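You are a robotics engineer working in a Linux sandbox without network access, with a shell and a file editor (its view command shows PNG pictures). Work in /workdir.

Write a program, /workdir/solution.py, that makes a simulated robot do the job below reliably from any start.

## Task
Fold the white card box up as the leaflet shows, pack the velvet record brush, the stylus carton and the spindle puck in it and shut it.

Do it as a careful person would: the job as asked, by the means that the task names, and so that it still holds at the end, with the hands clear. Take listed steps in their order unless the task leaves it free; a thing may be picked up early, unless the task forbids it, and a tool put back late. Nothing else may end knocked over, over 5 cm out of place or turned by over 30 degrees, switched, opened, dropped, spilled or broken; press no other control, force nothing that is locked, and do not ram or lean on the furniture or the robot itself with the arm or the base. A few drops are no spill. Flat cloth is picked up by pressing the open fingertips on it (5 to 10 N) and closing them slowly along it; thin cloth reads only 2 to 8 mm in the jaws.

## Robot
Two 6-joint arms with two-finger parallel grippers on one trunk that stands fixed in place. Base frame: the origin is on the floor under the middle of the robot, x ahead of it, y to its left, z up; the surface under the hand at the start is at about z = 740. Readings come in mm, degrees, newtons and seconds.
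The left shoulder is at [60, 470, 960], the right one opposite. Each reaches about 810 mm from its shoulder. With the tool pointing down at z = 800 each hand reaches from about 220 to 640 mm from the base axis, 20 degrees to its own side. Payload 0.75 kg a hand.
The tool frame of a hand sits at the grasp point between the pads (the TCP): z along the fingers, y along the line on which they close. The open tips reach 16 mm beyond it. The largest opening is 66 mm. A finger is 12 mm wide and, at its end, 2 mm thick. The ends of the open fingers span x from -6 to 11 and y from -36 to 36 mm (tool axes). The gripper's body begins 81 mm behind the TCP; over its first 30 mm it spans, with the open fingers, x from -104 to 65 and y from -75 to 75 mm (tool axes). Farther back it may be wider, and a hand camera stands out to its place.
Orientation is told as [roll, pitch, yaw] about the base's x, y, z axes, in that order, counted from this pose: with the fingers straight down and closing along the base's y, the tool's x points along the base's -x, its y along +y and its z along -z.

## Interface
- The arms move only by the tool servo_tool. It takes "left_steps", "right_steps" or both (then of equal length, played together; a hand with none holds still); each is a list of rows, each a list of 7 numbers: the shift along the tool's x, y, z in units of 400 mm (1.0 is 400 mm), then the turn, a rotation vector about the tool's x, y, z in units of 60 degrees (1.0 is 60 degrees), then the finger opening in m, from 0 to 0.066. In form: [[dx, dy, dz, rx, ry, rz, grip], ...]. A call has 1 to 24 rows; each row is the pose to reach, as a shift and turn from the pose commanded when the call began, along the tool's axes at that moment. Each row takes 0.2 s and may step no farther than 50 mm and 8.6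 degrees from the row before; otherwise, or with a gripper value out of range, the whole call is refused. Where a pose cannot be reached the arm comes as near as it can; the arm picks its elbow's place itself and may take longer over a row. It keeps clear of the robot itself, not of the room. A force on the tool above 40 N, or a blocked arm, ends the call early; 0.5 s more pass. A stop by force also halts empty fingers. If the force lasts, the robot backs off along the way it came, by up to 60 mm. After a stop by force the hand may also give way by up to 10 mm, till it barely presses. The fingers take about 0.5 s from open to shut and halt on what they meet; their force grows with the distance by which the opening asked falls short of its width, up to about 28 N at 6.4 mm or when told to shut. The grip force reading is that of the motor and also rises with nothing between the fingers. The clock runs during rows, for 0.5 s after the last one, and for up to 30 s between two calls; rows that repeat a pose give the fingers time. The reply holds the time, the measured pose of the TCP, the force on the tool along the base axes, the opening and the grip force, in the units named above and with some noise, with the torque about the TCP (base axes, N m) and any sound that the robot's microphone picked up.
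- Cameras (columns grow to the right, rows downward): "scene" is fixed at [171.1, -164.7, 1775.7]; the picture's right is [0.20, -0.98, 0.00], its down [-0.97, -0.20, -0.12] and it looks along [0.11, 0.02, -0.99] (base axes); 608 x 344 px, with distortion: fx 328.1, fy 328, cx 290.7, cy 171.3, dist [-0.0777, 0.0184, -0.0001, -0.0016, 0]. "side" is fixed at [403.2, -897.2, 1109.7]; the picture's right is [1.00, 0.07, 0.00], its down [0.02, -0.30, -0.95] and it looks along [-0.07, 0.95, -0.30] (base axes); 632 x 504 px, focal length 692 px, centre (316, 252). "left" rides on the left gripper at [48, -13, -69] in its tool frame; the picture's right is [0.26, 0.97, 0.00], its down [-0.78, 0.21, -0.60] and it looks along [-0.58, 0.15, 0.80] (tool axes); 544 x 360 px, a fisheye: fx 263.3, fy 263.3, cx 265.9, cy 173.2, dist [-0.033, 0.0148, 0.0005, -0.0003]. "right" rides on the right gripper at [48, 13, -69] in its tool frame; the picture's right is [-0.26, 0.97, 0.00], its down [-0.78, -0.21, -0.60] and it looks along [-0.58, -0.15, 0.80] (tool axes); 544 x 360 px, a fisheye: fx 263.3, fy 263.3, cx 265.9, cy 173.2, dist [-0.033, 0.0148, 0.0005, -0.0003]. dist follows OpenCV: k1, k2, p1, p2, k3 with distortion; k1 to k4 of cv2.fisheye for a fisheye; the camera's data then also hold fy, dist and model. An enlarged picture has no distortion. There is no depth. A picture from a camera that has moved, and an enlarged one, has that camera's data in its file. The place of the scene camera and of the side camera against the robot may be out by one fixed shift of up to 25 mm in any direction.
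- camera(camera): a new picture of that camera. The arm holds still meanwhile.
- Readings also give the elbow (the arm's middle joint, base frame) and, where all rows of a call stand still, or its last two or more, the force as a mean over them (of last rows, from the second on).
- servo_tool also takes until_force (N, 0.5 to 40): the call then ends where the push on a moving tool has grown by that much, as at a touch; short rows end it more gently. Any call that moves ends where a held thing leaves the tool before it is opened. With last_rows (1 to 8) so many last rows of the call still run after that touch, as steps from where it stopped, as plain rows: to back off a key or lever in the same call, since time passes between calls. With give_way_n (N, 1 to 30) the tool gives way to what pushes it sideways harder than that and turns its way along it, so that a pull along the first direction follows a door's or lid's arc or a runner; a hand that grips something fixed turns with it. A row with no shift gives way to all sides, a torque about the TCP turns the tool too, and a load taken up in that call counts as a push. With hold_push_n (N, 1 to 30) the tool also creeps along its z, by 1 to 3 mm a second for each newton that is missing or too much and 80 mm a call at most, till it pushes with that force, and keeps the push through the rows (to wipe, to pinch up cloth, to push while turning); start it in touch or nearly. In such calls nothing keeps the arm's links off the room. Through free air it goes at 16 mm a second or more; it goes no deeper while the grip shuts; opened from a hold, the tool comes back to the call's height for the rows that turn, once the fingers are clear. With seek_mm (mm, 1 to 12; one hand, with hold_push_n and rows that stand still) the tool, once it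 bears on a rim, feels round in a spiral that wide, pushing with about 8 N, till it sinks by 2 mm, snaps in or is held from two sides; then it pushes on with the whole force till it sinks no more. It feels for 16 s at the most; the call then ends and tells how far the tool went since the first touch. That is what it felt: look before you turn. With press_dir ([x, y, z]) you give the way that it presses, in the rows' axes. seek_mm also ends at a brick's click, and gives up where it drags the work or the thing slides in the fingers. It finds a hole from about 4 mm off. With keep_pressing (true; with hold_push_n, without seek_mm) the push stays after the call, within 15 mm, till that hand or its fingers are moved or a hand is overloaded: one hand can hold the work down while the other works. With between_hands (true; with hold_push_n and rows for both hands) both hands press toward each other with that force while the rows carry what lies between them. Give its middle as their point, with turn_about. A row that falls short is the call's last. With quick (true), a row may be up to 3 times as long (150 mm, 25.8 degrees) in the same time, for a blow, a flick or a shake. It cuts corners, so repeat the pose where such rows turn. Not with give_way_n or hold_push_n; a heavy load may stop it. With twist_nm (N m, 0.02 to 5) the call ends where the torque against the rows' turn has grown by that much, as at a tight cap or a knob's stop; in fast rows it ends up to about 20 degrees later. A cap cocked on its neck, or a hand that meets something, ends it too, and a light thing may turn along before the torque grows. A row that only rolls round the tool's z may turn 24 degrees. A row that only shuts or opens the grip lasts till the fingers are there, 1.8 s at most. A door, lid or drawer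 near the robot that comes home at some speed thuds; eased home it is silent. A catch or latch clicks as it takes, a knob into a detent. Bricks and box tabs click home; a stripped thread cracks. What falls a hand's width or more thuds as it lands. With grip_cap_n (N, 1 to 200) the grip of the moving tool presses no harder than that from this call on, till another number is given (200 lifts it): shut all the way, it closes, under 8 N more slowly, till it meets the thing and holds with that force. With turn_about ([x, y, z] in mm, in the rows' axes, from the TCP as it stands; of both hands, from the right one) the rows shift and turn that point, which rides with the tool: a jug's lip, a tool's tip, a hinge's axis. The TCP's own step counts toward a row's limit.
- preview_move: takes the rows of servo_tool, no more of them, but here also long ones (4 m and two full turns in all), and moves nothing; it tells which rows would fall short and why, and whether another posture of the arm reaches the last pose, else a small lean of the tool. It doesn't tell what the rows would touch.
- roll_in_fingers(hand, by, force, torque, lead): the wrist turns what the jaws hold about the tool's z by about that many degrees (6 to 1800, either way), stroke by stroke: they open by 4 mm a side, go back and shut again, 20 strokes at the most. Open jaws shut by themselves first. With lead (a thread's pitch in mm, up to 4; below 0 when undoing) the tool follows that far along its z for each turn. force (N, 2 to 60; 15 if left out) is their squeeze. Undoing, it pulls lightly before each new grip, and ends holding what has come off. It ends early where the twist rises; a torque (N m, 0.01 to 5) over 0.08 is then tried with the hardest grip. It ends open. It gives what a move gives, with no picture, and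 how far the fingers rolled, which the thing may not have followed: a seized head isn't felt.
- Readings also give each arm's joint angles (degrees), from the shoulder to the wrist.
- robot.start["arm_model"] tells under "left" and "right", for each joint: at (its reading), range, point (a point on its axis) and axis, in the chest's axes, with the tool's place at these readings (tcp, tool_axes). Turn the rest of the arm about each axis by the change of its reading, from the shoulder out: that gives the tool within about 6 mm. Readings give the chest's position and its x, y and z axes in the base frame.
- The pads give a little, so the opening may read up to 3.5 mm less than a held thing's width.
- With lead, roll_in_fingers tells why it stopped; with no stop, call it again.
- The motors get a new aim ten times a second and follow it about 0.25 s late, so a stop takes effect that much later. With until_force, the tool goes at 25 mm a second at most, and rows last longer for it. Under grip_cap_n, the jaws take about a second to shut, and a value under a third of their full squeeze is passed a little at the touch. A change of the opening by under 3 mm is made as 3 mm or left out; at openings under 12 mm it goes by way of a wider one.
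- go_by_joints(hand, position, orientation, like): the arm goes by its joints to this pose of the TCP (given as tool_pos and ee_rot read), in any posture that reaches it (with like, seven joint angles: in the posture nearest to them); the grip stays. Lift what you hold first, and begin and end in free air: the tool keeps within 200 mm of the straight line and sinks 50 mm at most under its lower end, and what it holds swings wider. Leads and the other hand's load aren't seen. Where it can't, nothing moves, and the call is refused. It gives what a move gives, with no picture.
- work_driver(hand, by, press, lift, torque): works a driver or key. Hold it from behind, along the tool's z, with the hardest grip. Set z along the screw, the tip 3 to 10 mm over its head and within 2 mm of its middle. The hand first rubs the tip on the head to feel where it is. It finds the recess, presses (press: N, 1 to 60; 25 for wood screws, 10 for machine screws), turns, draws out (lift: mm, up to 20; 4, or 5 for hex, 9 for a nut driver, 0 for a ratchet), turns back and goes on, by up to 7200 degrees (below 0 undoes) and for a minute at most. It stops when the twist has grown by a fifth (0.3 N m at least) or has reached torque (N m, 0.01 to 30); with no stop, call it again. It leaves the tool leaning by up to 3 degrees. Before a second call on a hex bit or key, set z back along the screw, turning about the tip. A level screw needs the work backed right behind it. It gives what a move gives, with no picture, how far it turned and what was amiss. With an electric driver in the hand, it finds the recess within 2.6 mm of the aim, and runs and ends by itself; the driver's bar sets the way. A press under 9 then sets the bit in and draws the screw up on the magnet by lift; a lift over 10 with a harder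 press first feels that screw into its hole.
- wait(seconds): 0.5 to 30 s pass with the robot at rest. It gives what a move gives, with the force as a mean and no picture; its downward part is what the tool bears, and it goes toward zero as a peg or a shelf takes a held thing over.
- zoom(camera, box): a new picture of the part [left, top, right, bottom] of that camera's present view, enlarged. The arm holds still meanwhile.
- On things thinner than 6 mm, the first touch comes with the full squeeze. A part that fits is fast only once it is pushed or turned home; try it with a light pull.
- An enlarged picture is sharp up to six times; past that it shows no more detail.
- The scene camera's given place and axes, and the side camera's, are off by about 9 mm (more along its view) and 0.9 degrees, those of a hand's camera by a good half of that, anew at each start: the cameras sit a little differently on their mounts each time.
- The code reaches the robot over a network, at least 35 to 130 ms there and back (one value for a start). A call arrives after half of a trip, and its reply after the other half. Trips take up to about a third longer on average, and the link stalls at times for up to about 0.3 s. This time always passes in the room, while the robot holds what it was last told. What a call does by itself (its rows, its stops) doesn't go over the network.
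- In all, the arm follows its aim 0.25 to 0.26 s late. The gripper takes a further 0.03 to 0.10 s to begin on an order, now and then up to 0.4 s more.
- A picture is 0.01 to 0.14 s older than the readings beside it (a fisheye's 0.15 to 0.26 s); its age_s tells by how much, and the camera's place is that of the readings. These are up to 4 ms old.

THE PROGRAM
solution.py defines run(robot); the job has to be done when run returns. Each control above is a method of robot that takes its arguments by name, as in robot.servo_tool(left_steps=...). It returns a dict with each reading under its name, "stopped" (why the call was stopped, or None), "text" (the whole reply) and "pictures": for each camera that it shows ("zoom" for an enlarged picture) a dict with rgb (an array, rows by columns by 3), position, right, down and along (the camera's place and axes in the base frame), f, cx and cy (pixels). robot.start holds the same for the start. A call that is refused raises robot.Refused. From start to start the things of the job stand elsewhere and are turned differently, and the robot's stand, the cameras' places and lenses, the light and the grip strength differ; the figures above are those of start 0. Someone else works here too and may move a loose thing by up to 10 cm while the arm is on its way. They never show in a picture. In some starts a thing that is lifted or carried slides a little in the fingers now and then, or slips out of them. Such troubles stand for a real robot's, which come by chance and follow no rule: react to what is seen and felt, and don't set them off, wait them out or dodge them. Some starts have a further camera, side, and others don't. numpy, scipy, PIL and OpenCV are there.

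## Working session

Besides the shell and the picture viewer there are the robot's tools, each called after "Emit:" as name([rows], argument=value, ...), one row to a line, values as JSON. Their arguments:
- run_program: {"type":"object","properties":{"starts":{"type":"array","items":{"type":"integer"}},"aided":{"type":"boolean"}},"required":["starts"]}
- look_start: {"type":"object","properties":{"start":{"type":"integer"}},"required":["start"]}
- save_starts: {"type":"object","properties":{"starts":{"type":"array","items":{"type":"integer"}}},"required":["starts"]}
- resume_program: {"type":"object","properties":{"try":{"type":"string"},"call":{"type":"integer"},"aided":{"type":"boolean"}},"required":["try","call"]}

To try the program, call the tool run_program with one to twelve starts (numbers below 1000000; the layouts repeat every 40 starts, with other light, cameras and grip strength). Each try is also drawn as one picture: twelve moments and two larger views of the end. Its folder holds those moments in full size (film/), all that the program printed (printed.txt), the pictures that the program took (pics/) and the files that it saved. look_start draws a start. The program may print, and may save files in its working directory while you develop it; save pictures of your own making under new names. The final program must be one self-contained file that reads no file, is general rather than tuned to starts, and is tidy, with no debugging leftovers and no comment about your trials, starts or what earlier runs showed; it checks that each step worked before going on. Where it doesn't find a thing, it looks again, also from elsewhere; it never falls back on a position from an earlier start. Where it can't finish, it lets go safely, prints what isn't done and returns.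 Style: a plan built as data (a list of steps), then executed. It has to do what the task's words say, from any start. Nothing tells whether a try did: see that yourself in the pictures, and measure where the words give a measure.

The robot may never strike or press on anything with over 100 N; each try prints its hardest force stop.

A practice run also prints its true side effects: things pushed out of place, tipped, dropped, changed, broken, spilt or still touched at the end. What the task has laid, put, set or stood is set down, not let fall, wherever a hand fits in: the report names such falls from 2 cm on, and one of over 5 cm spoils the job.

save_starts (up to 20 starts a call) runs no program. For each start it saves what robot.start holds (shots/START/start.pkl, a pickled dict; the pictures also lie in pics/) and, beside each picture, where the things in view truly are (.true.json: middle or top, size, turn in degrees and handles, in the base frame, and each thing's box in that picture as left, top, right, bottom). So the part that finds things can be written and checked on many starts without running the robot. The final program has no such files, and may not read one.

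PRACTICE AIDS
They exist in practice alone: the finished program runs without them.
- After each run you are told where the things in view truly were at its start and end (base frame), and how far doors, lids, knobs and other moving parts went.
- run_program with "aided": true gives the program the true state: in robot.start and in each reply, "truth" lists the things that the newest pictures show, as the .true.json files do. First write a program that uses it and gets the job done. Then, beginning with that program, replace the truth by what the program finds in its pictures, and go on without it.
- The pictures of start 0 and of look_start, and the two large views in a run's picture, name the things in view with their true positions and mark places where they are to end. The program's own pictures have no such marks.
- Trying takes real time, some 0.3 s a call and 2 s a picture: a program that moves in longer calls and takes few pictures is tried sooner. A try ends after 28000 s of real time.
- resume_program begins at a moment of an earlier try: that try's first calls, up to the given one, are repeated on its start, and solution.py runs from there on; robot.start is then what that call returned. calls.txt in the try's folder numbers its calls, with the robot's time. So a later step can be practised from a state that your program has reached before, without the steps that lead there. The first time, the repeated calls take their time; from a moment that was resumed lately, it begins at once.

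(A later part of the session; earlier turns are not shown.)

Emit:
run_program(starts=[725,723,721,732,736,739,744,747,753,758])

```text
start 725: the program ran to its end; ended at 1875 s after 742 calls; force stops 0; side effects: none; picture: runs/124_start725/film.png
truly, at the start (base frame, mm): white card box middle [405.0, 69.0, 741.0], turned -21.0 degrees; velvet record brush middle [603.0, -36.0, 750.0], turned 124.0 degrees; white card box inside top [405.0, 70.0, 743.0], turned -21.0 degrees; stylus carton middle [493.0, -256.0, 749.0], turned -10.0 degrees; spindle puck middle [437.0, -193.0, 748.0], turned -76.0 degrees; white card box left side middle [299.0, 110.0, 741.0], turned to -0.0 degrees (shut 90.0, open 0.0); white card box left back ear middle [339.0, 210.0, 741.0], turned to 0.0 degrees (shut 90.0, open 0.0); white card box back wall middle [444.0, 169.0, 741.0], turned to -0.0 degrees (shut 90.0, open 0.0); white card box left front ear middle [260.0, 10.0, 741.0], turned to -0.0 degrees (shut 90.0, open 0.0); white card box front wall middle [365.0, -32.0, 741.0], turned to -0.0 degrees (shut 90.0, open 0.0); white card box wall top middle [354.0, -60.0, 741.0], turned to -0.0 degrees (shut 90.0, open 0.0); white card box inner wall middle [343.0, -87.0, 741.0], turned to -0.0 degrees (shut 90.0, open 0.0); white card box right side middle [510.0, 27.0, 741.0], turned to -0.0 degrees (shut 90.0, open 0.0); white card box left lid wing middle [388.0, 306.0, 741.0], turned to 0.0 degrees (shut 90.0, open 0.0); white card box lid middle [482.0, 265.0, 741.0], turned to 0.0 degrees (shut 90.0, open 0.0); white card box right back ear middle [549.0, 127.0, 741.0], turned to 0.0 degrees (shut 90.0, open 0.0)
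truly, at the end (base frame, mm): white card box middle [367.0, 11.0, 741.0], turned 3.0 degrees; velvet record brush middle [351.0, 25.0, 753.0], turned -177.0 degrees; white card box inside top [367.0, 12.0, 743.0], turned 3.0 degrees; stylus carton middle [338.0, -29.0, 752.0], turned 93.0 degrees; spindle puck middle [396.0, -22.0, 751.0], turned -165.0 degrees; white card box back wall middle [363.0, 93.0, 768.0], turned to 87.6 degrees (shut 90.0, open 0.0); white card box left back ear middle [306.0, 87.0, 768.0], turned to 89.5 degrees (shut 90.0, open 0.0); white card box right back ear middle [421.0, 92.0, 768.0], turned to 89.5 degrees (shut 90.0, open 0.0); white card box wall top middle [371.0, -68.0, 795.0], turned to 90.2 degrees (shut 90.0, open 0.0); patching spool middle [396.0, -790.0, 767.0], turned -90.0 degrees; white card box left front ear middle [313.0, -70.0, 768.0], turned to 89.6 degrees (shut 90.0, open 0.0); white card box front wall middle [371.0, -71.0, 768.0], turned to 89.5 degrees (shut 90.0, open 0.0); white card box inner wall middle [370.0, -64.0, 768.0], turned to 89.1 degrees (shut 90.0, open 0.0); white card box lid flap middle [370.0, -59.0, 772.0], turned to 87.3 degrees (shut 90.0, open 0.0)
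truly, parts that move: white card box left side turns from 90 (shut) to 0 (open) degrees: -0 at the start, -0 to 151 on the way, 90 at the end; white card box left back ear turns from 90 (shut) to 0 (open) degrees: 0 at the start, -45.4 to 168.5 on the way, 89.5 at the end; white card box back wall turns from 90 (shut) to 0 (open) degrees: -0 at the start, -0.1 to 90.6 on the way, 87.6 at the end; white card box left front ear turns from 90 (shut) to 0 (open) degrees: -0 at the start, -45.4 to 158.1 on the way, 89.6 at the end; white card box front wall turns from 90 (shut) to 0 (open) degrees: -0 at the start, -0.1 to 90.5 on the way, 89.5 at the end; white card box wall top turns from 90 (shut) to 0 (open) degrees: -0 at the start, -0.2 to 97.3 on the way, 90.2 at the end; white card box inner wall turns from 90 (shut) to 0 (open) degrees: -0 at the start, -0 to 110.5 on the way, 89.1 at the end; white card box right side turns from 90 (shut) to 0 (open) degrees: -0 at the start, -0 to 155.9 on the way, 90 at the end
The box is folded, packed and shut.

start 723: the program ran to its end; ended at 1793 s after 712 calls; force stops 1, the hardest at 40 N; side effects: none; picture: runs/124_start723/film.png
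truly, at the start (base frame, mm): white card box middle [373.0, 128.0, 741.0], turned -5.0 degrees; velvet record brush middle [611.0, -111.0, 750.0], turned 70.0 degrees; white card box inside top [373.0, 130.0, 743.0], turned -5.0 degrees; stylus carton middle [514.0, -223.0, 749.0], turned 130.0 degrees; spindle puck middle [343.0, -191.0, 748.0], turned -122.0 degrees; white card box left side middle [260.0, 138.0, 741.0], turned to -0.0 degrees (shut 90.0, open 0.0); white card box front wall middle [363.0, 20.0, 741.0], turned to -0.0 degrees (shut 90.0, open 0.0); white card box left front ear middle [251.0, 31.0, 741.0], turned to -0.0 degrees (shut 90.0, open 0.0); white card box inner wall middle [358.0, -39.0, 741.0], turned to -0.0 degrees (shut 90.0, open 0.0); white card box wall top middle [361.0, -9.0, 741.0], turned to -0.0 degrees (shut 90.0, open 0.0); white card box back wall middle [382.0, 236.0, 741.0], turned to -0.0 degrees (shut 90.0, open 0.0); white card box left back ear middle [269.0, 245.0, 741.0], turned to 0.0 degrees (shut 90.0, open 0.0); white card box right side middle [486.0, 118.0, 741.0], turned to -0.0 degrees (shut 90.0, open 0.0); white card box right front ear middle [476.0, 11.0, 741.0], turned to -0.0 degrees (shut 90.0, open 0.0); white card box right back ear middle [495.0, 226.0, 741.0], turned to 0.0 degrees (shut 90.0, open 0.0); white card box lid middle [391.0, 339.0, 741.0], turned to 0.0 degrees (shut 90.0, open 0.0)
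truly, at the end (base frame, mm): white card box middle [366.0, 19.0, 741.0], turned 4.0 degrees; velvet record brush middle [366.0, 34.0, 753.0], turned -176.0 degrees; white card box inside top [366.0, 20.0, 743.0], turned 4.0 degrees; stylus carton middle [338.0, -18.0, 752.0], turned 94.0 degrees; spindle puck middle [397.0, -12.0, 751.0], turned 151.0 degrees; white card box back wall middle [360.0, 101.0, 768.0], turned to 87.6 degrees (shut 90.0, open 0.0); white card box left back ear middle [304.0, 93.0, 768.0], turned to 89.5 degrees (shut 90.0, open 0.0); white card box right back ear middle [417.0, 101.0, 768.0], turned to 89.5 degrees (shut 90.0, open 0.0); white card box wall top middle [372.0, -60.0, 795.0], turned to 90.0 degrees (shut 90.0, open 0.0); white card box left front ear middle [315.0, -64.0, 768.0], turned to 89.6 degrees (shut 90.0, open 0.0); white card box front wall middle [372.0, -63.0, 768.0], turned to 89.5 degrees (shut 90.0, open 0.0); patching spool middle [396.0, -790.0, 767.0], turned -90.0 degrees; white card box inner wall middle [372.0, -56.0, 768.0], turned to 89.3 degrees (shut 90.0, open 0.0); white card box lid flap middle [372.0, -51.0, 772.0], turned to 87.2 degrees (shut 90.0, open 0.0)
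truly, parts that move: white card box left side turns from 90 (shut) to 0 (open) degrees: -0 at the start, -0 to 150.5 on the way, 90.2 at the end; white card box front wall turns from 90 (shut) to 0 (open) degrees: -0 at the start, -0.1 to 90.5 on the way, 89.5 at the end; white card box left front ear turns from 90 (shut) to 0 (open) degrees: -0 at the start, -43.6 to 158.2 on the way, 89.6 at the end; white card box inner wall turns from 90 (shut) to 0 (open) degrees: -0 at the start, -0 to 110.6 on the way, 89.3 at the end; white card box wall top turns from 90 (shut) to 0 (open) degrees: -0 at the start, -0.2 to 97.8 on the way, 90 at the end; white card box back wall turns from 90 (shut) to 0 (open) degrees: -0 at the start, -0.2 to 90.6 on the way, 87.6 at the end; white card box left back ear turns from 90 (shut) to 0 (open) degrees: 0 at the start, -43.6 to 168 on the way, 89.5 at the end; white card box right side turns from 90 (shut) to 0 (open) degrees: -0 at the start, -0 to 161.9 on the way, 90.9 at the end
A stroke on the right side broke off: stopped in row 15 (left hand): the force on the tool passed its limit at 40 N (the readings are from after the stop); the commanded pose is now the measured one
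The box is folded, packed and shut.

start 721: the program ran to its end; ended at 1854 s after 732 calls; force stops 0; side effects: none; picture: runs/124_start721/film.png
truly, at the start (base frame, mm): white card box middle [451.0, 249.0, 741.0], turned 34.0 degrees; velvet record brush middle [427.0, -64.0, 750.0], turned -132.0 degrees; white card box inside top [450.0, 251.0, 743.0], turned 34.0 degrees; stylus carton middle [568.0, -51.0, 749.0], turned -42.0 degrees; spindle puck middle [404.0, -223.0, 748.0], turned -91.0 degrees; white card box left side middle [356.0, 187.0, 741.0], turned to -0.0 degrees (shut 90.0, open 0.0); white card box left back ear middle [297.0, 276.0, 741.0], turned to 0.0 degrees (shut 90.0, open 0.0); white card box back wall middle [391.0, 339.0, 741.0], turned to -0.0 degrees (shut 90.0, open 0.0); white card box left front ear middle [416.0, 97.0, 741.0], turned to -0.0 degrees (shut 90.0, open 0.0); white card box left lid wing middle [246.0, 371.0, 741.0], turned to 0.0 degrees (shut 90.0, open 0.0); white card box lid middle [334.0, 425.0, 741.0], turned to 0.0 degrees (shut 90.0, open 0.0); white card box front wall middle [510.0, 159.0, 741.0], turned to -0.0 degrees (shut 90.0, open 0.0); white card box right side middle [545.0, 312.0, 741.0], turned to -0.0 degrees (shut 90.0, open 0.0); white card box wall top middle [527.0, 134.0, 741.0], turned to -0.0 degrees (shut 90.0, open 0.0); white card box right back ear middle [485.0, 401.0, 741.0], turned to 0.0 degrees (shut 90.0, open 0.0); white card box inner wall middle [543.0, 110.0, 741.0], turned to -0.0 degrees (shut 90.0, open 0.0)
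truly, at the end (base frame, mm): white card box middle [369.0, 11.0, 741.0], turned 4.0 degrees; velvet record brush middle [368.0, 26.0, 753.0], turned 4.0 degrees; white card box inside top [369.0, 13.0, 743.0], turned 4.0 degrees; stylus carton middle [341.0, -25.0, 752.0], turned -86.0 degrees; spindle puck middle [403.0, -25.0, 751.0], turned 179.0 degrees; patching spool middle [396.0, -690.0, 767.0], turned -90.0 degrees; notions tin middle [526.0, -670.0, 757.0], turned -90.0 degrees; white card box back wall middle [363.0, 93.0, 768.0], turned to 87.6 degrees (shut 90.0, open 0.0); white card box left back ear middle [307.0, 85.0, 768.0], turned to 89.5 degrees (shut 90.0, open 0.0); white card box right back ear middle [421.0, 93.0, 768.0], turned to 89.5 degrees (shut 90.0, open 0.0); white card box wall top middle [374.0, -68.0, 795.0], turned to 90.0 degrees (shut 90.0, open 0.0); white card box left front ear middle [317.0, -71.0, 768.0], turned to 89.6 degrees (shut 90.0, open 0.0); white card box front wall middle [374.0, -71.0, 768.0], turned to 89.5 degrees (shut 90.0, open 0.0); white card box inner wall middle [374.0, -64.0, 768.0], turned to 89.3 degrees (shut 90.0, open 0.0); white card box lid flap middle [374.0, -59.0, 772.0], turned to 87.3 degrees (shut 90.0, open 0.0); white card box right front ear middle [431.0, -64.0, 768.0], turned to 89.6 degrees (shut 90.0, open 0.0)
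truly, parts that move: white card box left side turns from 90 (shut) to 0 (open) degrees: -0 at the start, -0 to 154 on the way, 90.1 at the end; white card box left back ear turns from 90 (shut) to 0 (open) degrees: 0 at the start, -56.1 to 166.6 on the way, 89.5 at the end; white card box back wall turns from 90 (shut) to 0 (open) degrees: -0 at the start, -0.1 to 90.6 on the way, 87.6 at the end; white card box left front ear turns from 90 (shut) to 0 (open) degrees: -0 at the start, -56.1 to 157.1 on the way, 89.6 at the end; white card box left lid wing turns from 90 (shut) to 0 (open) degrees: 0 at the start, 0 to 160.6 on the way, 93.2 at the end; white card box lid turns from 90 (shut) to 0 (open) degrees: 0 at the start, -0.1 to 92.5 on the way, 92.4 at the end; white card box front wall turns from 90 (shut) to 0 (open) degrees: -0 at the start, -0.1 to 90.5 on the way, 89.5 at the end; white card box right side turns from 90 (shut) to 0 (open) degrees: -0 at the start, -0 to 157.6 on the way, 90.1 at the end
While trying to make room for folding: the fingers have missed the spindle puck
The box is folded, packed and shut.

start 732: the program ran to its end; ended at 1724 s after 685 calls; force stops 0; side effects: none; picture: runs/124_start732/film.png
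truly, at the start (base frame, mm): white card box middle [309.0, 153.0, 741.0], turned -18.0 degrees; velvet record brush middle [485.0, 9.0, 750.0], turned 16.0 degrees; white card box inside top [310.0, 154.0, 743.0], turned -18.0 degrees; stylus carton middle [310.0, -146.0, 749.0], turned -72.0 degrees; spindle puck middle [459.0, -60.0, 748.0], turned 5.0 degrees; white card box inner wall middle [258.0, -7.0, 741.0], turned to -0.0 degrees (shut 90.0, open 0.0); white card box right front ear middle [384.0, 16.0, 741.0], turned to -0.0 degrees (shut 90.0, open 0.0); white card box wall top middle [267.0, 21.0, 741.0], turned to -0.0 degrees (shut 90.0, open 0.0); white card box right side middle [417.0, 118.0, 741.0], turned to -0.0 degrees (shut 90.0, open 0.0); white card box back wall middle [342.0, 256.0, 741.0], turned to -0.0 degrees (shut 90.0, open 0.0); white card box front wall middle [276.0, 50.0, 741.0], turned to -0.0 degrees (shut 90.0, open 0.0); white card box left side middle [201.0, 187.0, 741.0], turned to -0.0 degrees (shut 90.0, open 0.0); white card box right back ear middle [450.0, 221.0, 741.0], turned to 0.0 degrees (shut 90.0, open 0.0); white card box left back ear middle [234.0, 290.0, 741.0], turned to 0.0 degrees (shut 90.0, open 0.0); white card box left front ear middle [169.0, 85.0, 741.0], turned to -0.0 degrees (shut 90.0, open 0.0); white card box lid middle [374.0, 354.0, 741.0], turned to 0.0 degrees (shut 90.0, open 0.0)
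truly, at the end (base frame, mm): white card box middle [366.0, 14.0, 741.0], turned 4.0 degrees; velvet record brush middle [351.0, 28.0, 753.0], turned 3.0 degrees; white card box inside top [366.0, 16.0, 743.0], turned 4.0 degrees; stylus carton middle [338.0, -22.0, 752.0], turned -86.0 degrees; spindle puck middle [396.0, -21.0, 751.0], turned -80.0 degrees; patching spool middle [346.0, -690.0, 767.0], turned -90.0 degrees; notions tin middle [476.0, -670.0, 757.0], turned -90.0 degrees; white card box back wall middle [361.0, 97.0, 768.0], turned to 87.6 degrees (shut 90.0, open 0.0); white card box left back ear middle [304.0, 89.0, 768.0], turned to 89.5 degrees (shut 90.0, open 0.0); white card box right back ear middle [418.0, 96.0, 768.0], turned to 89.5 degrees (shut 90.0, open 0.0); white card box wall top middle [371.0, -64.0, 795.0], turned to 89.6 degrees (shut 90.0, open 0.0); white card box left front ear middle [314.0, -68.0, 768.0], turned to 89.6 degrees (shut 90.0, open 0.0); box leaflet middle [660.0, 194.0, 873.0], turned -87.0 degrees; white card box front wall middle [372.0, -67.0, 768.0], turned to 89.5 degrees (shut 90.0, open 0.0); white card box inner wall middle [371.0, -60.0, 768.0], turned to 89.7 degrees (shut 90.0, open 0.0); white card box lid flap middle [371.0, -56.0, 772.0], turned to 87.2 degrees (shut 90.0, open 0.0)
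truly, parts that move: white card box inner wall turns from 90 (shut) to 0 (open) degrees: -0 at the start, -0 to 109.9 on the way, 89.7 at the end; white card box right front ear turns from 90 (shut) to 0 (open) degrees: -0 at the start, -66.3 to 160.2 on the way, 89.6 at the end; white card box wall top turns from 90 (shut) to 0 (open) degrees: -0 at the start, -0.1 to 97.9 on the way, 89.6 at the end; white card box right side turns from 90 (shut) to 0 (open) degrees: -0 at the start, -0 to 156.7 on the way, 90.1 at the end; white card box back wall turns from 90 (shut) to 0 (open) degrees: -0 at the start, -0.1 to 90.6 on the way, 87.6 at the end; white card box front wall turns from 90 (shut) to 0 (open) degrees: -0 at the start, -0.1 to 90.5 on the way, 89.5 at the end; white card box left side turns from 90 (shut) to 0 (open) degrees: -0 at the start, -0 to 151.3 on the way, 90.1 at the end; white card box right back ear turns from 90 (shut) to 0 (open) degrees: 0 at the start, -66.3 to 168.3 on the way, 89.5 at the end
The box is folded, packed and shut.

start 736: the program ran to its end; ended at 1712 s after 703 calls; force stops 0; side effects: none; picture: runs/124_start736/film.png
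truly, at the start (base frame, mm): white card box middle [343.0, 199.0, 741.0], turned 35.0 degrees; velvet record brush middle [474.0, -53.0, 750.0], turned -70.0 degrees; white card box inside top [342.0, 200.0, 743.0], turned 35.0 degrees; stylus carton middle [531.0, -200.0, 749.0], turned 46.0 degrees; spindle puck middle [236.0, -46.0, 748.0], turned 121.0 degrees; patching spool middle [346.0, -690.0, 767.0], turned -90.0 degrees; notions tin middle [476.0, -670.0, 757.0], turned -90.0 degrees; white card box right side middle [436.0, 263.0, 741.0], turned to -0.0 degrees (shut 90.0, open 0.0); white card box front wall middle [404.0, 110.0, 741.0], turned to -0.0 degrees (shut 90.0, open 0.0); white card box back wall middle [281.0, 288.0, 741.0], turned to -0.0 degrees (shut 90.0, open 0.0); white card box wall top middle [421.0, 85.0, 741.0], turned to -0.0 degrees (shut 90.0, open 0.0); white card box left side middle [250.0, 134.0, 741.0], turned to -0.0 degrees (shut 90.0, open 0.0); white card box right front ear middle [497.0, 174.0, 741.0], turned to -0.0 degrees (shut 90.0, open 0.0); white card box right back ear middle [374.0, 351.0, 741.0], turned to 0.0 degrees (shut 90.0, open 0.0); white card box inner wall middle [438.0, 61.0, 741.0], turned to -0.0 degrees (shut 90.0, open 0.0); white card box left front ear middle [311.0, 46.0, 741.0], turned to -0.0 degrees (shut 90.0, open 0.0)
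truly, at the end (base frame, mm): white card box middle [368.0, 21.0, 741.0], turned 2.0 degrees; velvet record brush middle [354.0, 36.0, 753.0], turned 2.0 degrees; white card box inside top [368.0, 23.0, 743.0], turned 2.0 degrees; stylus carton middle [338.0, -17.0, 752.0], turned 92.0 degrees; spindle puck middle [397.0, -17.0, 751.0], turned 33.0 degrees; patching spool middle [346.0, -690.0, 767.0], turned -90.0 degrees; notions tin middle [476.0, -670.0, 757.0], turned -90.0 degrees; white card box back wall middle [365.0, 104.0, 768.0], turned to 87.6 degrees (shut 90.0, open 0.0); white card box left back ear middle [308.0, 98.0, 768.0], turned to 89.5 degrees (shut 90.0, open 0.0); white card box right back ear middle [422.0, 102.0, 768.0], turned to 89.5 degrees (shut 90.0, open 0.0); white card box wall top middle [371.0, -57.0, 795.0], turned to 90.1 degrees (shut 90.0, open 0.0); white card box front wall middle [371.0, -60.0, 768.0], turned to 89.5 degrees (shut 90.0, open 0.0); white card box left front ear middle [314.0, -59.0, 768.0], turned to 89.6 degrees (shut 90.0, open 0.0); white card box inner wall middle [371.0, -53.0, 768.0], turned to 89.2 degrees (shut 90.0, open 0.0); white card box lid flap middle [370.0, -49.0, 772.0], turned to 87.2 degrees (shut 90.0, open 0.0)
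truly, parts that move: white card box right side turns from 90 (shut) to 0 (open) degrees: -0 at the start, -0 to 158.6 on the way, 90 at the end; white card box front wall turns from 90 (shut) to 0 (open) degrees: -0 at the start, -0.1 to 90.5 on the way, 89.5 at the end; white card box back wall turns from 90 (shut) to 0 (open) degrees: -0 at the start, -0.1 to 90.6 on the way, 87.6 at the end; white card box wall top turns from 90 (shut) to 0 (open) degrees: -0 at the start, -0.1 to 97.9 on the way, 90.1 at the end; white card box left side turns from 90 (shut) to 0 (open) degrees: -0 at the start, -0 to 157.7 on the way, 90 at the end; white card box right front ear turns from 90 (shut) to 0 (open) degrees: -0 at the start, -72.3 to 158 on the way, 89.6 at the end; white card box right back ear turns from 90 (shut) to 0 (open) degrees: 0 at the start, -72.3 to 168.1 on the way, 89.5 at the end; white card box inner wall turns from 90 (shut) to 0 (open) degrees: -0 at the start, -0 to 110.5 on the way, 89.2 at the end
The box is folded, packed and shut.

start 739: the program ran to its end; ended at 1749 s after 696 calls; force stops 0; side effects: none; picture: runs/124_start739/film.png
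truly, at the start (base frame, mm): white card box middle [303.0, 38.0, 741.0], turned -5.0 degrees; velvet record brush middle [336.0, -278.0, 750.0], turned 55.0 degrees; white card box inside top [303.0, 39.0, 743.0], turned -5.0 degrees; stylus carton middle [619.0, -214.0, 749.0], turned -76.0 degrees; spindle puck middle [436.0, -215.0, 748.0], turned -76.0 degrees; white card box front wall middle [294.0, -70.0, 741.0], turned to -0.0 degrees (shut 90.0, open 0.0); white card box wall top middle [292.0, -100.0, 741.0], turned to -0.0 degrees (shut 90.0, open 0.0); white card box left side middle [190.0, 47.0, 741.0], turned to -0.0 degrees (shut 90.0, open 0.0); white card box left front ear middle [182.0, -60.0, 741.0], turned to -0.0 degrees (shut 90.0, open 0.0); white card box inner wall middle [289.0, -129.0, 741.0], turned to -0.0 degrees (shut 90.0, open 0.0); white card box right side middle [416.0, 28.0, 741.0], turned to -0.0 degrees (shut 90.0, open 0.0); white card box right front ear middle [407.0, -79.0, 741.0], turned to -0.0 degrees (shut 90.0, open 0.0); white card box back wall middle [312.0, 146.0, 741.0], turned to -0.0 degrees (shut 90.0, open 0.0); white card box left back ear middle [199.0, 154.0, 741.0], turned to 0.0 degrees (shut 90.0, open 0.0); white card box right back ear middle [425.0, 135.0, 741.0], turned to 0.0 degrees (shut 90.0, open 0.0); white card box lid middle [321.0, 248.0, 741.0], turned to 0.0 degrees (shut 90.0, open 0.0)
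truly, at the end (base frame, mm): white card box middle [356.0, 21.0, 741.0], turned 6.0 degrees; velvet record brush middle [353.0, 37.0, 753.0], turned 5.0 degrees; white card box inside top [356.0, 23.0, 743.0], turned 6.0 degrees; stylus carton middle [327.0, -15.0, 752.0], turned -85.0 degrees; spindle puck middle [386.0, -16.0, 751.0], turned -162.0 degrees; white card box back wall middle [348.0, 103.0, 768.0], turned to 87.6 degrees (shut 90.0, open 0.0); white card box right back ear middle [405.0, 105.0, 768.0], turned to 89.5 degrees (shut 90.0, open 0.0); white card box left back ear middle [291.0, 93.0, 768.0], turned to 89.5 degrees (shut 90.0, open 0.0); white card box wall top middle [364.0, -57.0, 795.0], turned to 90.3 degrees (shut 90.0, open 0.0); white card box left front ear middle [307.0, -63.0, 768.0], turned to 89.6 degrees (shut 90.0, open 0.0); white card box front wall middle [364.0, -61.0, 768.0], turned to 89.5 degrees (shut 90.0, open 0.0); white card box inner wall middle [363.0, -53.0, 768.0], turned to 88.9 degrees (shut 90.0, open 0.0); white card box lid flap middle [363.0, -49.0, 772.0], turned to 87.2 degrees (shut 90.0, open 0.0)
truly, parts that move: white card box front wall turns from 90 (shut) to 0 (open) degrees: -0 at the start, -0.1 to 90.6 on the way, 89.5 at the end; white card box wall top turns from 90 (shut) to 0 (open) degrees: -0 at the start, -0.1 to 98.1 on the way, 90.3 at the end; white card box left side turns from 90 (shut) to 0 (open) degrees: -0 at the start, -0 to 152.9 on the way, 90.2 at the end; white card box left front ear turns from 90 (shut) to 0 (open) degrees: -0 at the start, -52.5 to 159.2 on the way, 89.6 at the end; white card box inner wall turns from 90 (shut) to 0 (open) degrees: -0 at the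 start, -0 to 109.2 on the way, 88.9 at the end; white card box right side turns from 90 (shut) to 0 (open) degrees: -0 at the start, -0 to 162.2 on the way, 90.9 at the end; white card box right front ear turns from 90 (shut) to 0 (open) degrees: -0 at the start, -78.8 to 159.7 on the way, 89.6 at the end; white card box back wall turns from 90 (shut) to 0 (open) degrees: -0 at the start, -0.2 to 90.5 on the way, 87.6 at the end
The box is folded, packed and shut.

start 744: the program ran to its end; ended at 3135 s after 886 calls; force stops 0; side effects: none; picture: runs/124_start744/film.png
truly, at the start (base frame, mm): white card box middle [449.0, 145.0, 741.0], turned -17.0 degrees; velvet record brush middle [437.0, -126.0, 750.0], turned 120.0 degrees; white card box inside top [449.0, 147.0, 743.0], turned -17.0 degrees; stylus carton middle [549.0, -225.0, 749.0], turned -174.0 degrees; spindle puck middle [558.0, -147.0, 748.0], turned -44.0 degrees; white card box left side middle [341.0, 178.0, 741.0], turned to -0.0 degrees (shut 90.0, open 0.0); white card box inner wall middle [400.0, -15.0, 741.0], turned to -0.0 degrees (shut 90.0, open 0.0); white card box left front ear middle [309.0, 75.0, 741.0], turned to -0.0 degrees (shut 90.0, open 0.0); white card box wall top middle [409.0, 13.0, 741.0], turned to -0.0 degrees (shut 90.0, open 0.0); white card box front wall middle [417.0, 41.0, 741.0], turned to -0.0 degrees (shut 90.0, open 0.0); white card box left back ear middle [372.0, 281.0, 741.0], turned to 0.0 degrees (shut 90.0, open 0.0); white card box back wall middle [480.0, 248.0, 741.0], turned to -0.0 degrees (shut 90.0, open 0.0); white card box right front ear middle [526.0, 9.0, 741.0], turned to -0.0 degrees (shut 90.0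, open 0.0); white card box right side middle [557.0, 112.0, 741.0], turned to -0.0 degrees (shut 90.0, open 0.0); white card box left lid wing middle [413.0, 380.0, 741.0], turned to 0.0 degrees (shut 90.0, open 0.0); white card box right back ear middle [588.0, 215.0, 741.0], turned to 0.0 degrees (shut 90.0, open 0.0)
truly, at the end (base frame, mm): white card box middle [389.0, -25.0, 741.0], turned 9.0 degrees; velvet record brush middle [374.0, -7.0, 753.0], turned -171.0 degrees; white card box inside top [389.0, -24.0, 743.0], turned 9.0 degrees; stylus carton middle [364.0, -64.0, 752.0], turned 98.0 degrees; spindle puck middle [424.0, -57.0, 751.0], turned -126.0 degrees; white card box lid flap middle [370.0, 99.0, 954.0], turned to 15.8 degrees (shut 90.0, open 0.0); white card box lid middle [370.0, 97.0, 857.0], turned to 38.8 degrees (shut 90.0, open 0.0); white card box right lid wing middle [453.0, 90.0, 861.0], turned to 92.3 degrees (shut 90.0, open 0.0); white card box left lid wing middle [294.0, 65.0, 861.0], turned to 94.7 degrees (shut 90.0, open 0.0); white card box wall top middle [401.0, -103.0, 795.0], turned to 89.7 degrees (shut 90.0, open 0.0); white card box left front ear middle [345.0, -111.0, 768.0], turned to 89.6 degrees (shut 90.0, open 0.0); patching spool middle [446.0, -740.0, 767.0], turned -90.0 degrees; white card box front wall middle [402.0, -106.0, 768.0], turned to 89.5 degrees (shut 90.0, open 0.0); white card box inner wall middle [400.0, -99.0, 768.0], turned to 89.5 degrees (shut 90.0, open 0.0); white card box right front ear middle [457.0, -94.0, 768.0], turned to 89.6 degrees (shut 90.0, open 0.0); white card box back wall middle [373.0, 73.0, 761.0], turned to 46.7 degrees (shut 90.0, open 0.0)
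truly, parts that move: white card box left side turns from 90 (shut) to 0 (open) degrees: -0 at the start, -0 to 152.9 on the way, 90 at the end; white card box inner wall turns from 90 (shut) to 0 (open) degrees: -0 at the start, -0 to 110.1 on the way, 89.5 at the end; white card box left front ear turns from 90 (shut) to 0 (open) degrees: -0 at the start, -52.3 to 157.9 on the way, 89.6 at the end; white card box wall top turns from 90 (shut) to 0 (open) degrees: -0 at the start, -0.1 to 97.5 on the way, 89.7 at the end; white card box front wall turns from 90 (shut) to 0 (open) degrees: -0 at the start, -0.1 to 90.5 on the way, 89.5 at the end; white card box left back ear turns from 90 (shut) to 0 (open) degrees: 0 at the start, -52.2 to 167.1 on the way, 91.9 at the end; white card box back wall turns from 90 (shut) to 0 (open) degrees: -0 at the start, -0.1 to 90.5 on the way, 46.7 at the end; white card box right front ear turns from 90 (shut) to 0 (open) degrees: -0 at the start, -70.8 to 157.6 on the way, 89.6 at the end
While trying to fold the right wing in: the box is not seen where it should be
While trying to fold the right wing in: the box is not seen where it should be
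While trying to fold the right wing in: the box is not seen where it should be
While trying to fold the left wing in: the box is not seen where it should be
While trying to fold the left wing in: the box is not seen where it should be
While trying to pack the velvet record brush: the fingers have missed the velvet record brush
While trying to shut the lid: the box is not seen where it should be
While trying to shut the lid: the box is not seen where it should be
While trying to shut the lid: the box is not seen where it should be
While trying to shut the lid: the box is not seen where it should be
While trying to shut the lid: the box is not seen where it should be
While trying to shut the lid: the box is not seen where it should be
While trying to shut the lid: the box is not seen where it should be
While trying to shut the lid: the box is not seen where it should be
Not done: shut the lid.

start 747: the program ran to its end; ended at 1739 s after 685 calls; force stops 0; side effects: none; picture: runs/124_start747/film.png
truly, at the start (base frame, mm): white card box middle [422.0, 128.0, 741.0], turned -10.0 degrees; velvet record brush middle [568.0, -187.0, 750.0], turned 156.0 degrees; white card box inside top [422.0, 129.0, 743.0], turned -10.0 degrees; stylus carton middle [404.0, -226.0, 749.0], turned 146.0 degrees; spindle puck middle [266.0, -259.0, 748.0], turned 23.0 degrees; white card box left side middle [310.0, 146.0, 741.0], turned to -0.0 degrees (shut 90.0, open 0.0); white card box left front ear middle [292.0, 40.0, 741.0], turned to -0.0 degrees (shut 90.0, open 0.0); white card box front wall middle [404.0, 21.0, 741.0], turned to -0.0 degrees (shut 90.0, open 0.0); white card box wall top middle [399.0, -9.0, 741.0], turned to -0.0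 degrees (shut 90.0, open 0.0); white card box inner wall middle [394.0, -38.0, 741.0], turned to -0.0 degrees (shut 90.0, open 0.0); white card box left back ear middle [328.0, 252.0, 741.0], turned to 0.0 degrees (shut 90.0, open 0.0); white card box back wall middle [440.0, 234.0, 741.0], turned to -0.0 degrees (shut 90.0, open 0.0); white card box right side middle [533.0, 109.0, 741.0], turned to -0.0 degrees (shut 90.0, open 0.0); white card box right front ear middle [515.0, 3.0, 741.0], turned to -0.0 degrees (shut 90.0, open 0.0); white card box right back ear middle [551.0, 215.0, 741.0], turned to 0.0 degrees (shut 90.0, open 0.0); white card box left lid wing middle [357.0, 356.0, 741.0], turned to 0.0 degrees (shut 90.0, open 0.0)
truly, at the end (base frame, mm): white card box middle [369.0, 12.0, 741.0], turned 4.0 degrees; velvet record brush middle [361.0, 29.0, 753.0], turned -176.0 degrees; white card box inside top [369.0, 13.0, 743.0], turned 4.0 degrees; stylus carton middle [342.0, -22.0, 752.0], turned 94.0 degrees; spindle puck middle [402.0, -21.0, 751.0], turned -64.0 degrees; white card box back wall middle [364.0, 94.0, 768.0], turned to 87.6 degrees (shut 90.0, open 0.0); white card box left back ear middle [307.0, 86.0, 768.0], turned to 89.5 degrees (shut 90.0, open 0.0); white card box wall top middle [374.0, -67.0, 794.0], turned to 90.8 degrees (shut 90.0, open 0.0); white card box right back ear middle [421.0, 94.0, 768.0], turned to 89.5 degrees (shut 90.0, open 0.0); white card box left front ear middle [317.0, -70.0, 768.0], turned to 89.6 degrees (shut 90.0, open 0.0); white card box front wall middle [375.0, -70.0, 768.0], turned to 89.5 degrees (shut 90.0, open 0.0); patching spool middle [346.0, -790.0, 767.0], turned -90.0 degrees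; white card box inner wall middle [374.0, -63.0, 768.0], turned to 88.4 degrees (shut 90.0, open 0.0); white card box lid flap middle [374.0, -59.0, 772.0], turned to 87.3 degrees (shut 90.0, open 0.0); white card box right front ear middle [431.0, -63.0, 768.0], turned to 89.6 degrees (shut 90.0, open 0.0)
truly, parts that move: white card box left side turns from 90 (shut) to 0 (open) degrees: -0 at the start, -0 to 152.9 on the way, 90.1 at the end; white card box left front ear turns from 90 (shut) to 0 (open) degrees: -0 at the start, -52.4 to 160.2 on the way, 89.6 at the end; white card box front wall turns from 90 (shut) to 0 (open) degrees: -0 at the start, -0.1 to 90.5 on the way, 89.5 at the end; white card box wall top turns from 90 (shut) to 0 (open) degrees: -0 at the start, -0.1 to 97.9 on the way, 90.8 at the end; white card box inner wall turns from 90 (shut) to 0 (open) degrees: -0 at the start, -0 to 109.4 on the way, 88.4 at the end; white card box left back ear turns from 90 (shut) to 0 (open) degrees: 0 at the start, -52.4 to 167.5 on the way, 89.5 at the end; white card box back wall turns from 90 (shut) to 0 (open) degrees: -0 at the start, -0.1 to 90.6 on the way, 87.6 at the end; white card box right side turns from 90 (shut) to 0 (open) degrees: -0 at the start, -0 to 156.8 on the way, 90.1 at the end
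The box is folded, packed and shut.

start 753: the program ran to its end; ended at 2056 s after 779 calls; force stops 0; side effects: none; picture: runs/124_start753/film.png
truly, at the start (base frame, mm): white card box middle [424.0, 198.0, 741.0], turned -7.0 degrees; velvet record brush middle [360.0, -144.0, 750.0], turned 90.0 degrees; white card box inside top [424.0, 200.0, 743.0], turned -7.0 degrees; stylus carton middle [504.0, -47.0, 749.0], turned 52.0 degrees; spindle puck middle [442.0, -224.0, 748.0], turned -168.0 degrees; white card box left front ear middle [299.0, 105.0, 741.0], turned to -0.0 degrees (shut 90.0, open 0.0); white card box left side middle [312.0, 212.0, 741.0], turned to -0.0 degrees (shut 90.0, open 0.0); white card box inner wall middle [404.0, 32.0, 741.0], turned to -0.0 degrees (shut 90.0, open 0.0); white card box front wall middle [411.0, 91.0, 741.0], turned to -0.0 degrees (shut 90.0, open 0.0); white card box wall top middle [408.0, 61.0, 741.0], turned to -0.0 degrees (shut 90.0, open 0.0); white card box left back ear middle [325.0, 319.0, 741.0], turned to 0.0 degrees (shut 90.0, open 0.0); white card box back wall middle [437.0, 306.0, 741.0], turned to -0.0 degrees (shut 90.0, open 0.0); white card box right front ear middle [523.0, 78.0, 741.0], turned to -0.0 degrees (shut 90.0, open 0.0); white card box right side middle [537.0, 185.0, 741.0], turned to -0.0 degrees (shut 90.0, open 0.0); white card box left lid wing middle [349.0, 424.0, 741.0], turned to 0.0 degrees (shut 90.0, open 0.0); white card box right back ear middle [550.0, 291.0, 741.0], turned to 0.0 degrees (shut 90.0, open 0.0)
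truly, at the end (base frame, mm): white card box middle [381.0, 6.0, 741.0], turned 6.0 degrees; velvet record brush middle [362.0, 21.0, 753.0], turned -174.0 degrees; white card box inside top [381.0, 8.0, 743.0], turned 6.0 degrees; stylus carton middle [354.0, -35.0, 752.0], turned 97.0 degrees; spindle puck middle [412.0, -25.0, 751.0], turned 108.0 degrees; patching spool middle [446.0, -740.0, 767.0], turned -90.0 degrees; white card box back wall middle [372.0, 89.0, 768.0], turned to 87.7 degrees (shut 90.0, open 0.0); white card box wall top middle [389.0, -72.0, 795.0], turned to 90.3 degrees (shut 90.0, open 0.0); white card box left front ear middle [333.0, -78.0, 768.0], turned to 89.6 degrees (shut 90.0, open 0.0); white card box left back ear middle [315.0, 78.0, 768.0], turned to 89.5 degrees (shut 90.0, open 0.0); white card box right back ear middle [429.0, 91.0, 768.0], turned to 89.5 degrees (shut 90.0, open 0.0); white card box front wall middle [390.0, -75.0, 768.0], turned to 89.5 degrees (shut 90.0, open 0.0); white card box inner wall middle [389.0, -68.0, 768.0], turned to 88.9 degrees (shut 90.0, open 0.0); white card box lid flap middle [388.0, -63.0, 772.0], turned to 87.3 degrees (shut 90.0, open 0.0)
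truly, parts that move: white card box left front ear turns from 90 (shut) to 0 (open) degrees: -0 at the start, -40.3 to 158.4 on the way, 89.6 at the end; white card box left side turns from 90 (shut) to 0 (open) degrees: -0 at the start, -0 to 149.7 on the way, 90.1 at the end; white card box inner wall turns from 90 (shut) to 0 (open) degrees: -0 at the start, -0 to 110.8 on the way, 88.9 at the end; white card box front wall turns from 90 (shut) to 0 (open) degrees: -0 at the start, -0.1 to 90.5 on the way, 89.5 at the end; white card box wall top turns from 90 (shut) to 0 (open) degrees: -0 at the start, -0.1 to 98 on the way, 90.3 at the end; white card box left back ear turns from 90 (shut) to 0 (open) degrees: 0 at the start, -40.2 to 167.8 on the way, 89.5 at the end; white card box back wall turns from 90 (shut) to 0 (open) degrees: -0 at the start, -0.1 to 90.6 on the way, 87.7 at the end; white card box right front ear turns from 90 (shut) to 0 (open) degrees: -0 at the start, -65.8 to 160.3 on the way, 89.6 at the end
While trying to fold the right wing in: the box is not seen where it should be
While trying to fold the left wing in: the box is not seen where it should be
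The box is folded, packed and shut.

start 758: the program ran to its end; ended at 1678 s after 667 calls; force stops 0; side effects: none; picture: runs/124_start758/film.png
truly, at the start (base frame, mm): white card box middle [393.0, 135.0, 741.0], turned 10.0 degrees; velvet record brush middle [587.0, -268.0, 750.0], turned 11.0 degrees; white card box inside top [393.0, 136.0, 743.0], turned 10.0 degrees; stylus carton middle [355.0, -129.0, 749.0], turned -103.0 degrees; spindle puck middle [395.0, -248.0, 748.0], turned -23.0 degrees; white card box left side middle [282.0, 114.0, 741.0], turned to -0.0 degrees (shut 90.0, open 0.0); white card box left front ear middle [301.0, 9.0, 741.0], turned to -0.0 degrees (shut 90.0, open 0.0); white card box front wall middle [412.0, 28.0, 741.0], turned to -0.0 degrees (shut 90.0, open 0.0); white card box wall top middle [418.0, -1.0, 741.0], turned to -0.0 degrees (shut 90.0, open 0.0); white card box inner wall middle [423.0, -30.0, 741.0], turned to -0.0 degrees (shut 90.0, open 0.0); white card box left back ear middle [263.0, 220.0, 741.0], turned to 0.0 degrees (shut 90.0, open 0.0); white card box back wall middle [374.0, 241.0, 741.0], turned to -0.0 degrees (shut 90.0, open 0.0); white card box right side middle [504.0, 155.0, 741.0], turned to -0.0 degrees (shut 90.0, open 0.0); white card box right front ear middle [523.0, 49.0, 741.0], turned to -0.0 degrees (shut 90.0, open 0.0); white card box right back ear middle [485.0, 261.0, 741.0], turned to 0.0 degrees (shut 90.0, open 0.0); white card box lid middle [355.0, 343.0, 741.0], turned to 0.0 degrees (shut 90.0, open 0.0)
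truly, at the end (base frame, mm): white card box middle [364.0, 12.0, 741.0], turned 3.0 degrees; velvet record brush middle [362.0, 31.0, 753.0], turned 3.0 degrees; white card box inside top [364.0, 14.0, 743.0], turned 3.0 degrees; stylus carton middle [334.0, -26.0, 752.0], turned -86.0 degrees; spindle puck middle [393.0, -23.0, 751.0], turned -110.0 degrees; patching spool middle [396.0, -740.0, 767.0], turned -90.0 degrees; white card box back wall middle [359.0, 95.0, 768.0], turned to 87.6 degrees (shut 90.0, open 0.0); white card box left back ear middle [303.0, 87.0, 768.0], turned to 89.5 degrees (shut 90.0, open 0.0); white card box wall top middle [369.0, -66.0, 795.0], turned to 90.2 degrees (shut 90.0, open 0.0); white card box right back ear middle [416.0, 94.0, 768.0], turned to 89.5 degrees (shut 90.0, open 0.0); white card box left front ear middle [312.0, -69.0, 768.0], turned to 89.6 degrees (shut 90.0, open 0.0); white card box front wall middle [369.0, -69.0, 768.0], turned to 89.5 degrees (shut 90.0, open 0.0); notions tin middle [526.0, -720.0, 757.0], turned -90.0 degrees; white card box inner wall middle [369.0, -62.0, 768.0], turned to 89.0 degrees (shut 90.0, open 0.0); white card box lid flap middle [368.0, -58.0, 772.0], turned to 87.3 degrees (shut 90.0, open 0.0); white card box right front ear middle [426.0, -63.0, 768.0], turned to 89.6 degrees (shut 90.0, open 0.0)
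truly, parts that move: white card box left side turns from 90 (shut) to 0 (open) degrees: -0 at the start, -0 to 157.6 on the way, 90.4 at the end; white card box left front ear turns from 90 (shut) to 0 (open) degrees: -0 at the start, -69.3 to 159.4 on the way, 89.6 at the end; white card box front wall turns from 90 (shut) to 0 (open) degrees: -0 at the start, -0.1 to 90.6 on the way, 89.5 at the end; white card box wall top turns from 90 (shut) to 0 (open) degrees: -0 at the start, -0.1 to 98.3 on the way, 90.2 at the end; white card box inner wall turns from 90 (shut) to 0 (open) degrees: -0 at the start, -0 to 110.1 on the way, 89 at the end; white card box left back ear turns from 90 (shut) to 0 (open) degrees: 0 at the start, -69.2 to 166.8 on the way, 89.5 at the end; white card box back wall turns from 90 (shut) to 0 (open) degrees: -0 at the start, -0.1 to 90.5 on the way, 87.6 at the end; white card box right side turns from 90 (shut) to 0 (open) degrees: -0 at the start, -0 to 158.8 on the way, 90.4 at the end
The box is folded, packed and shut.
```

```bash
cd /workdir && cmp solution.py bak/solution_124.py && echo same; grep -n "open(\|pickle\|truth\|imwrite\|TODO" solution.py | head
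```

```text
same
2522:                self.prise_open(job)
2539:    def prise_open(self, job):
```

View /workdir/runs/124_start744/film.png

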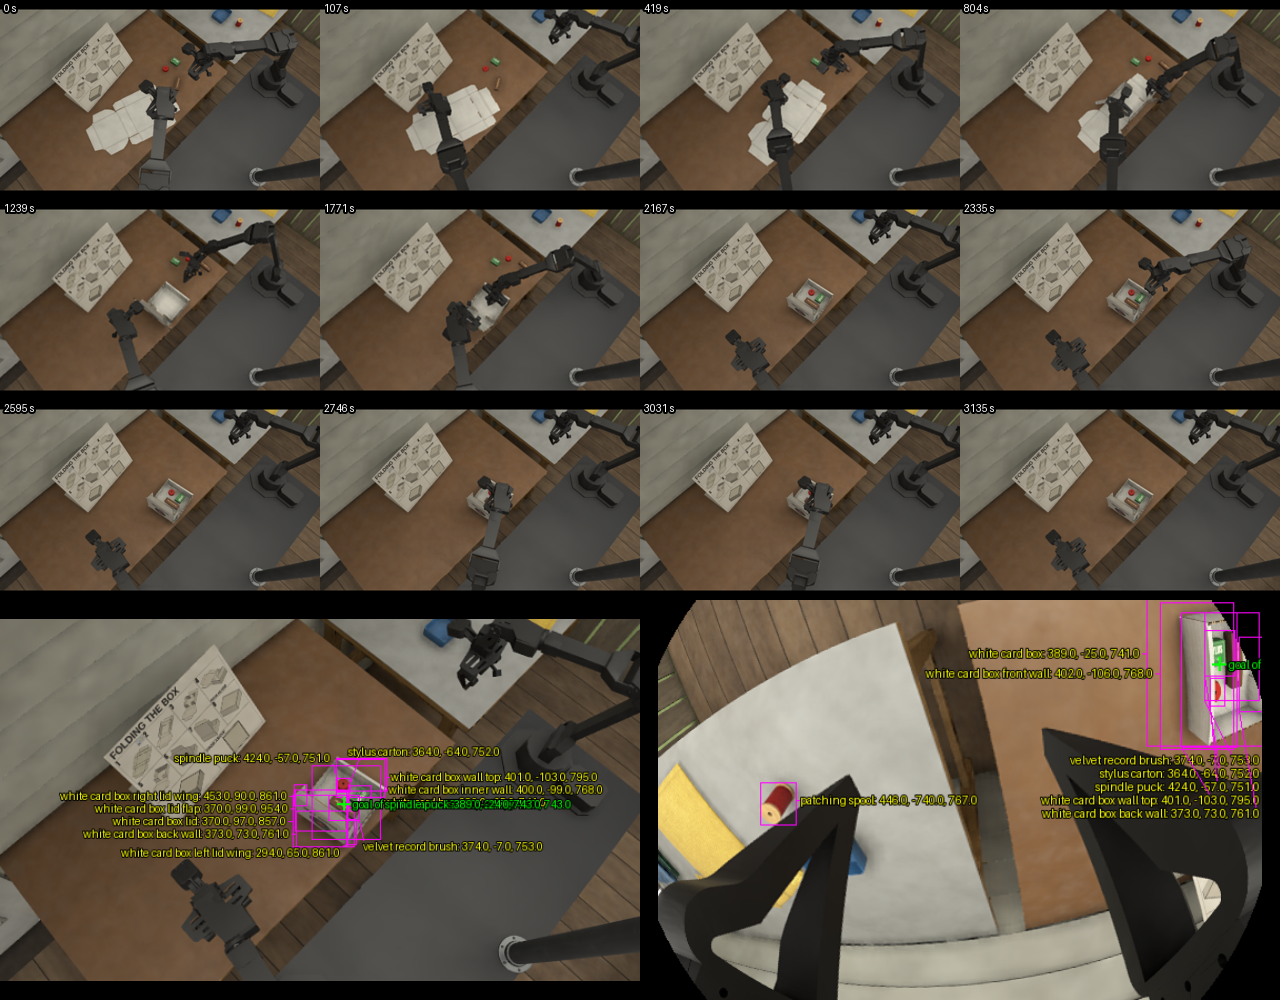

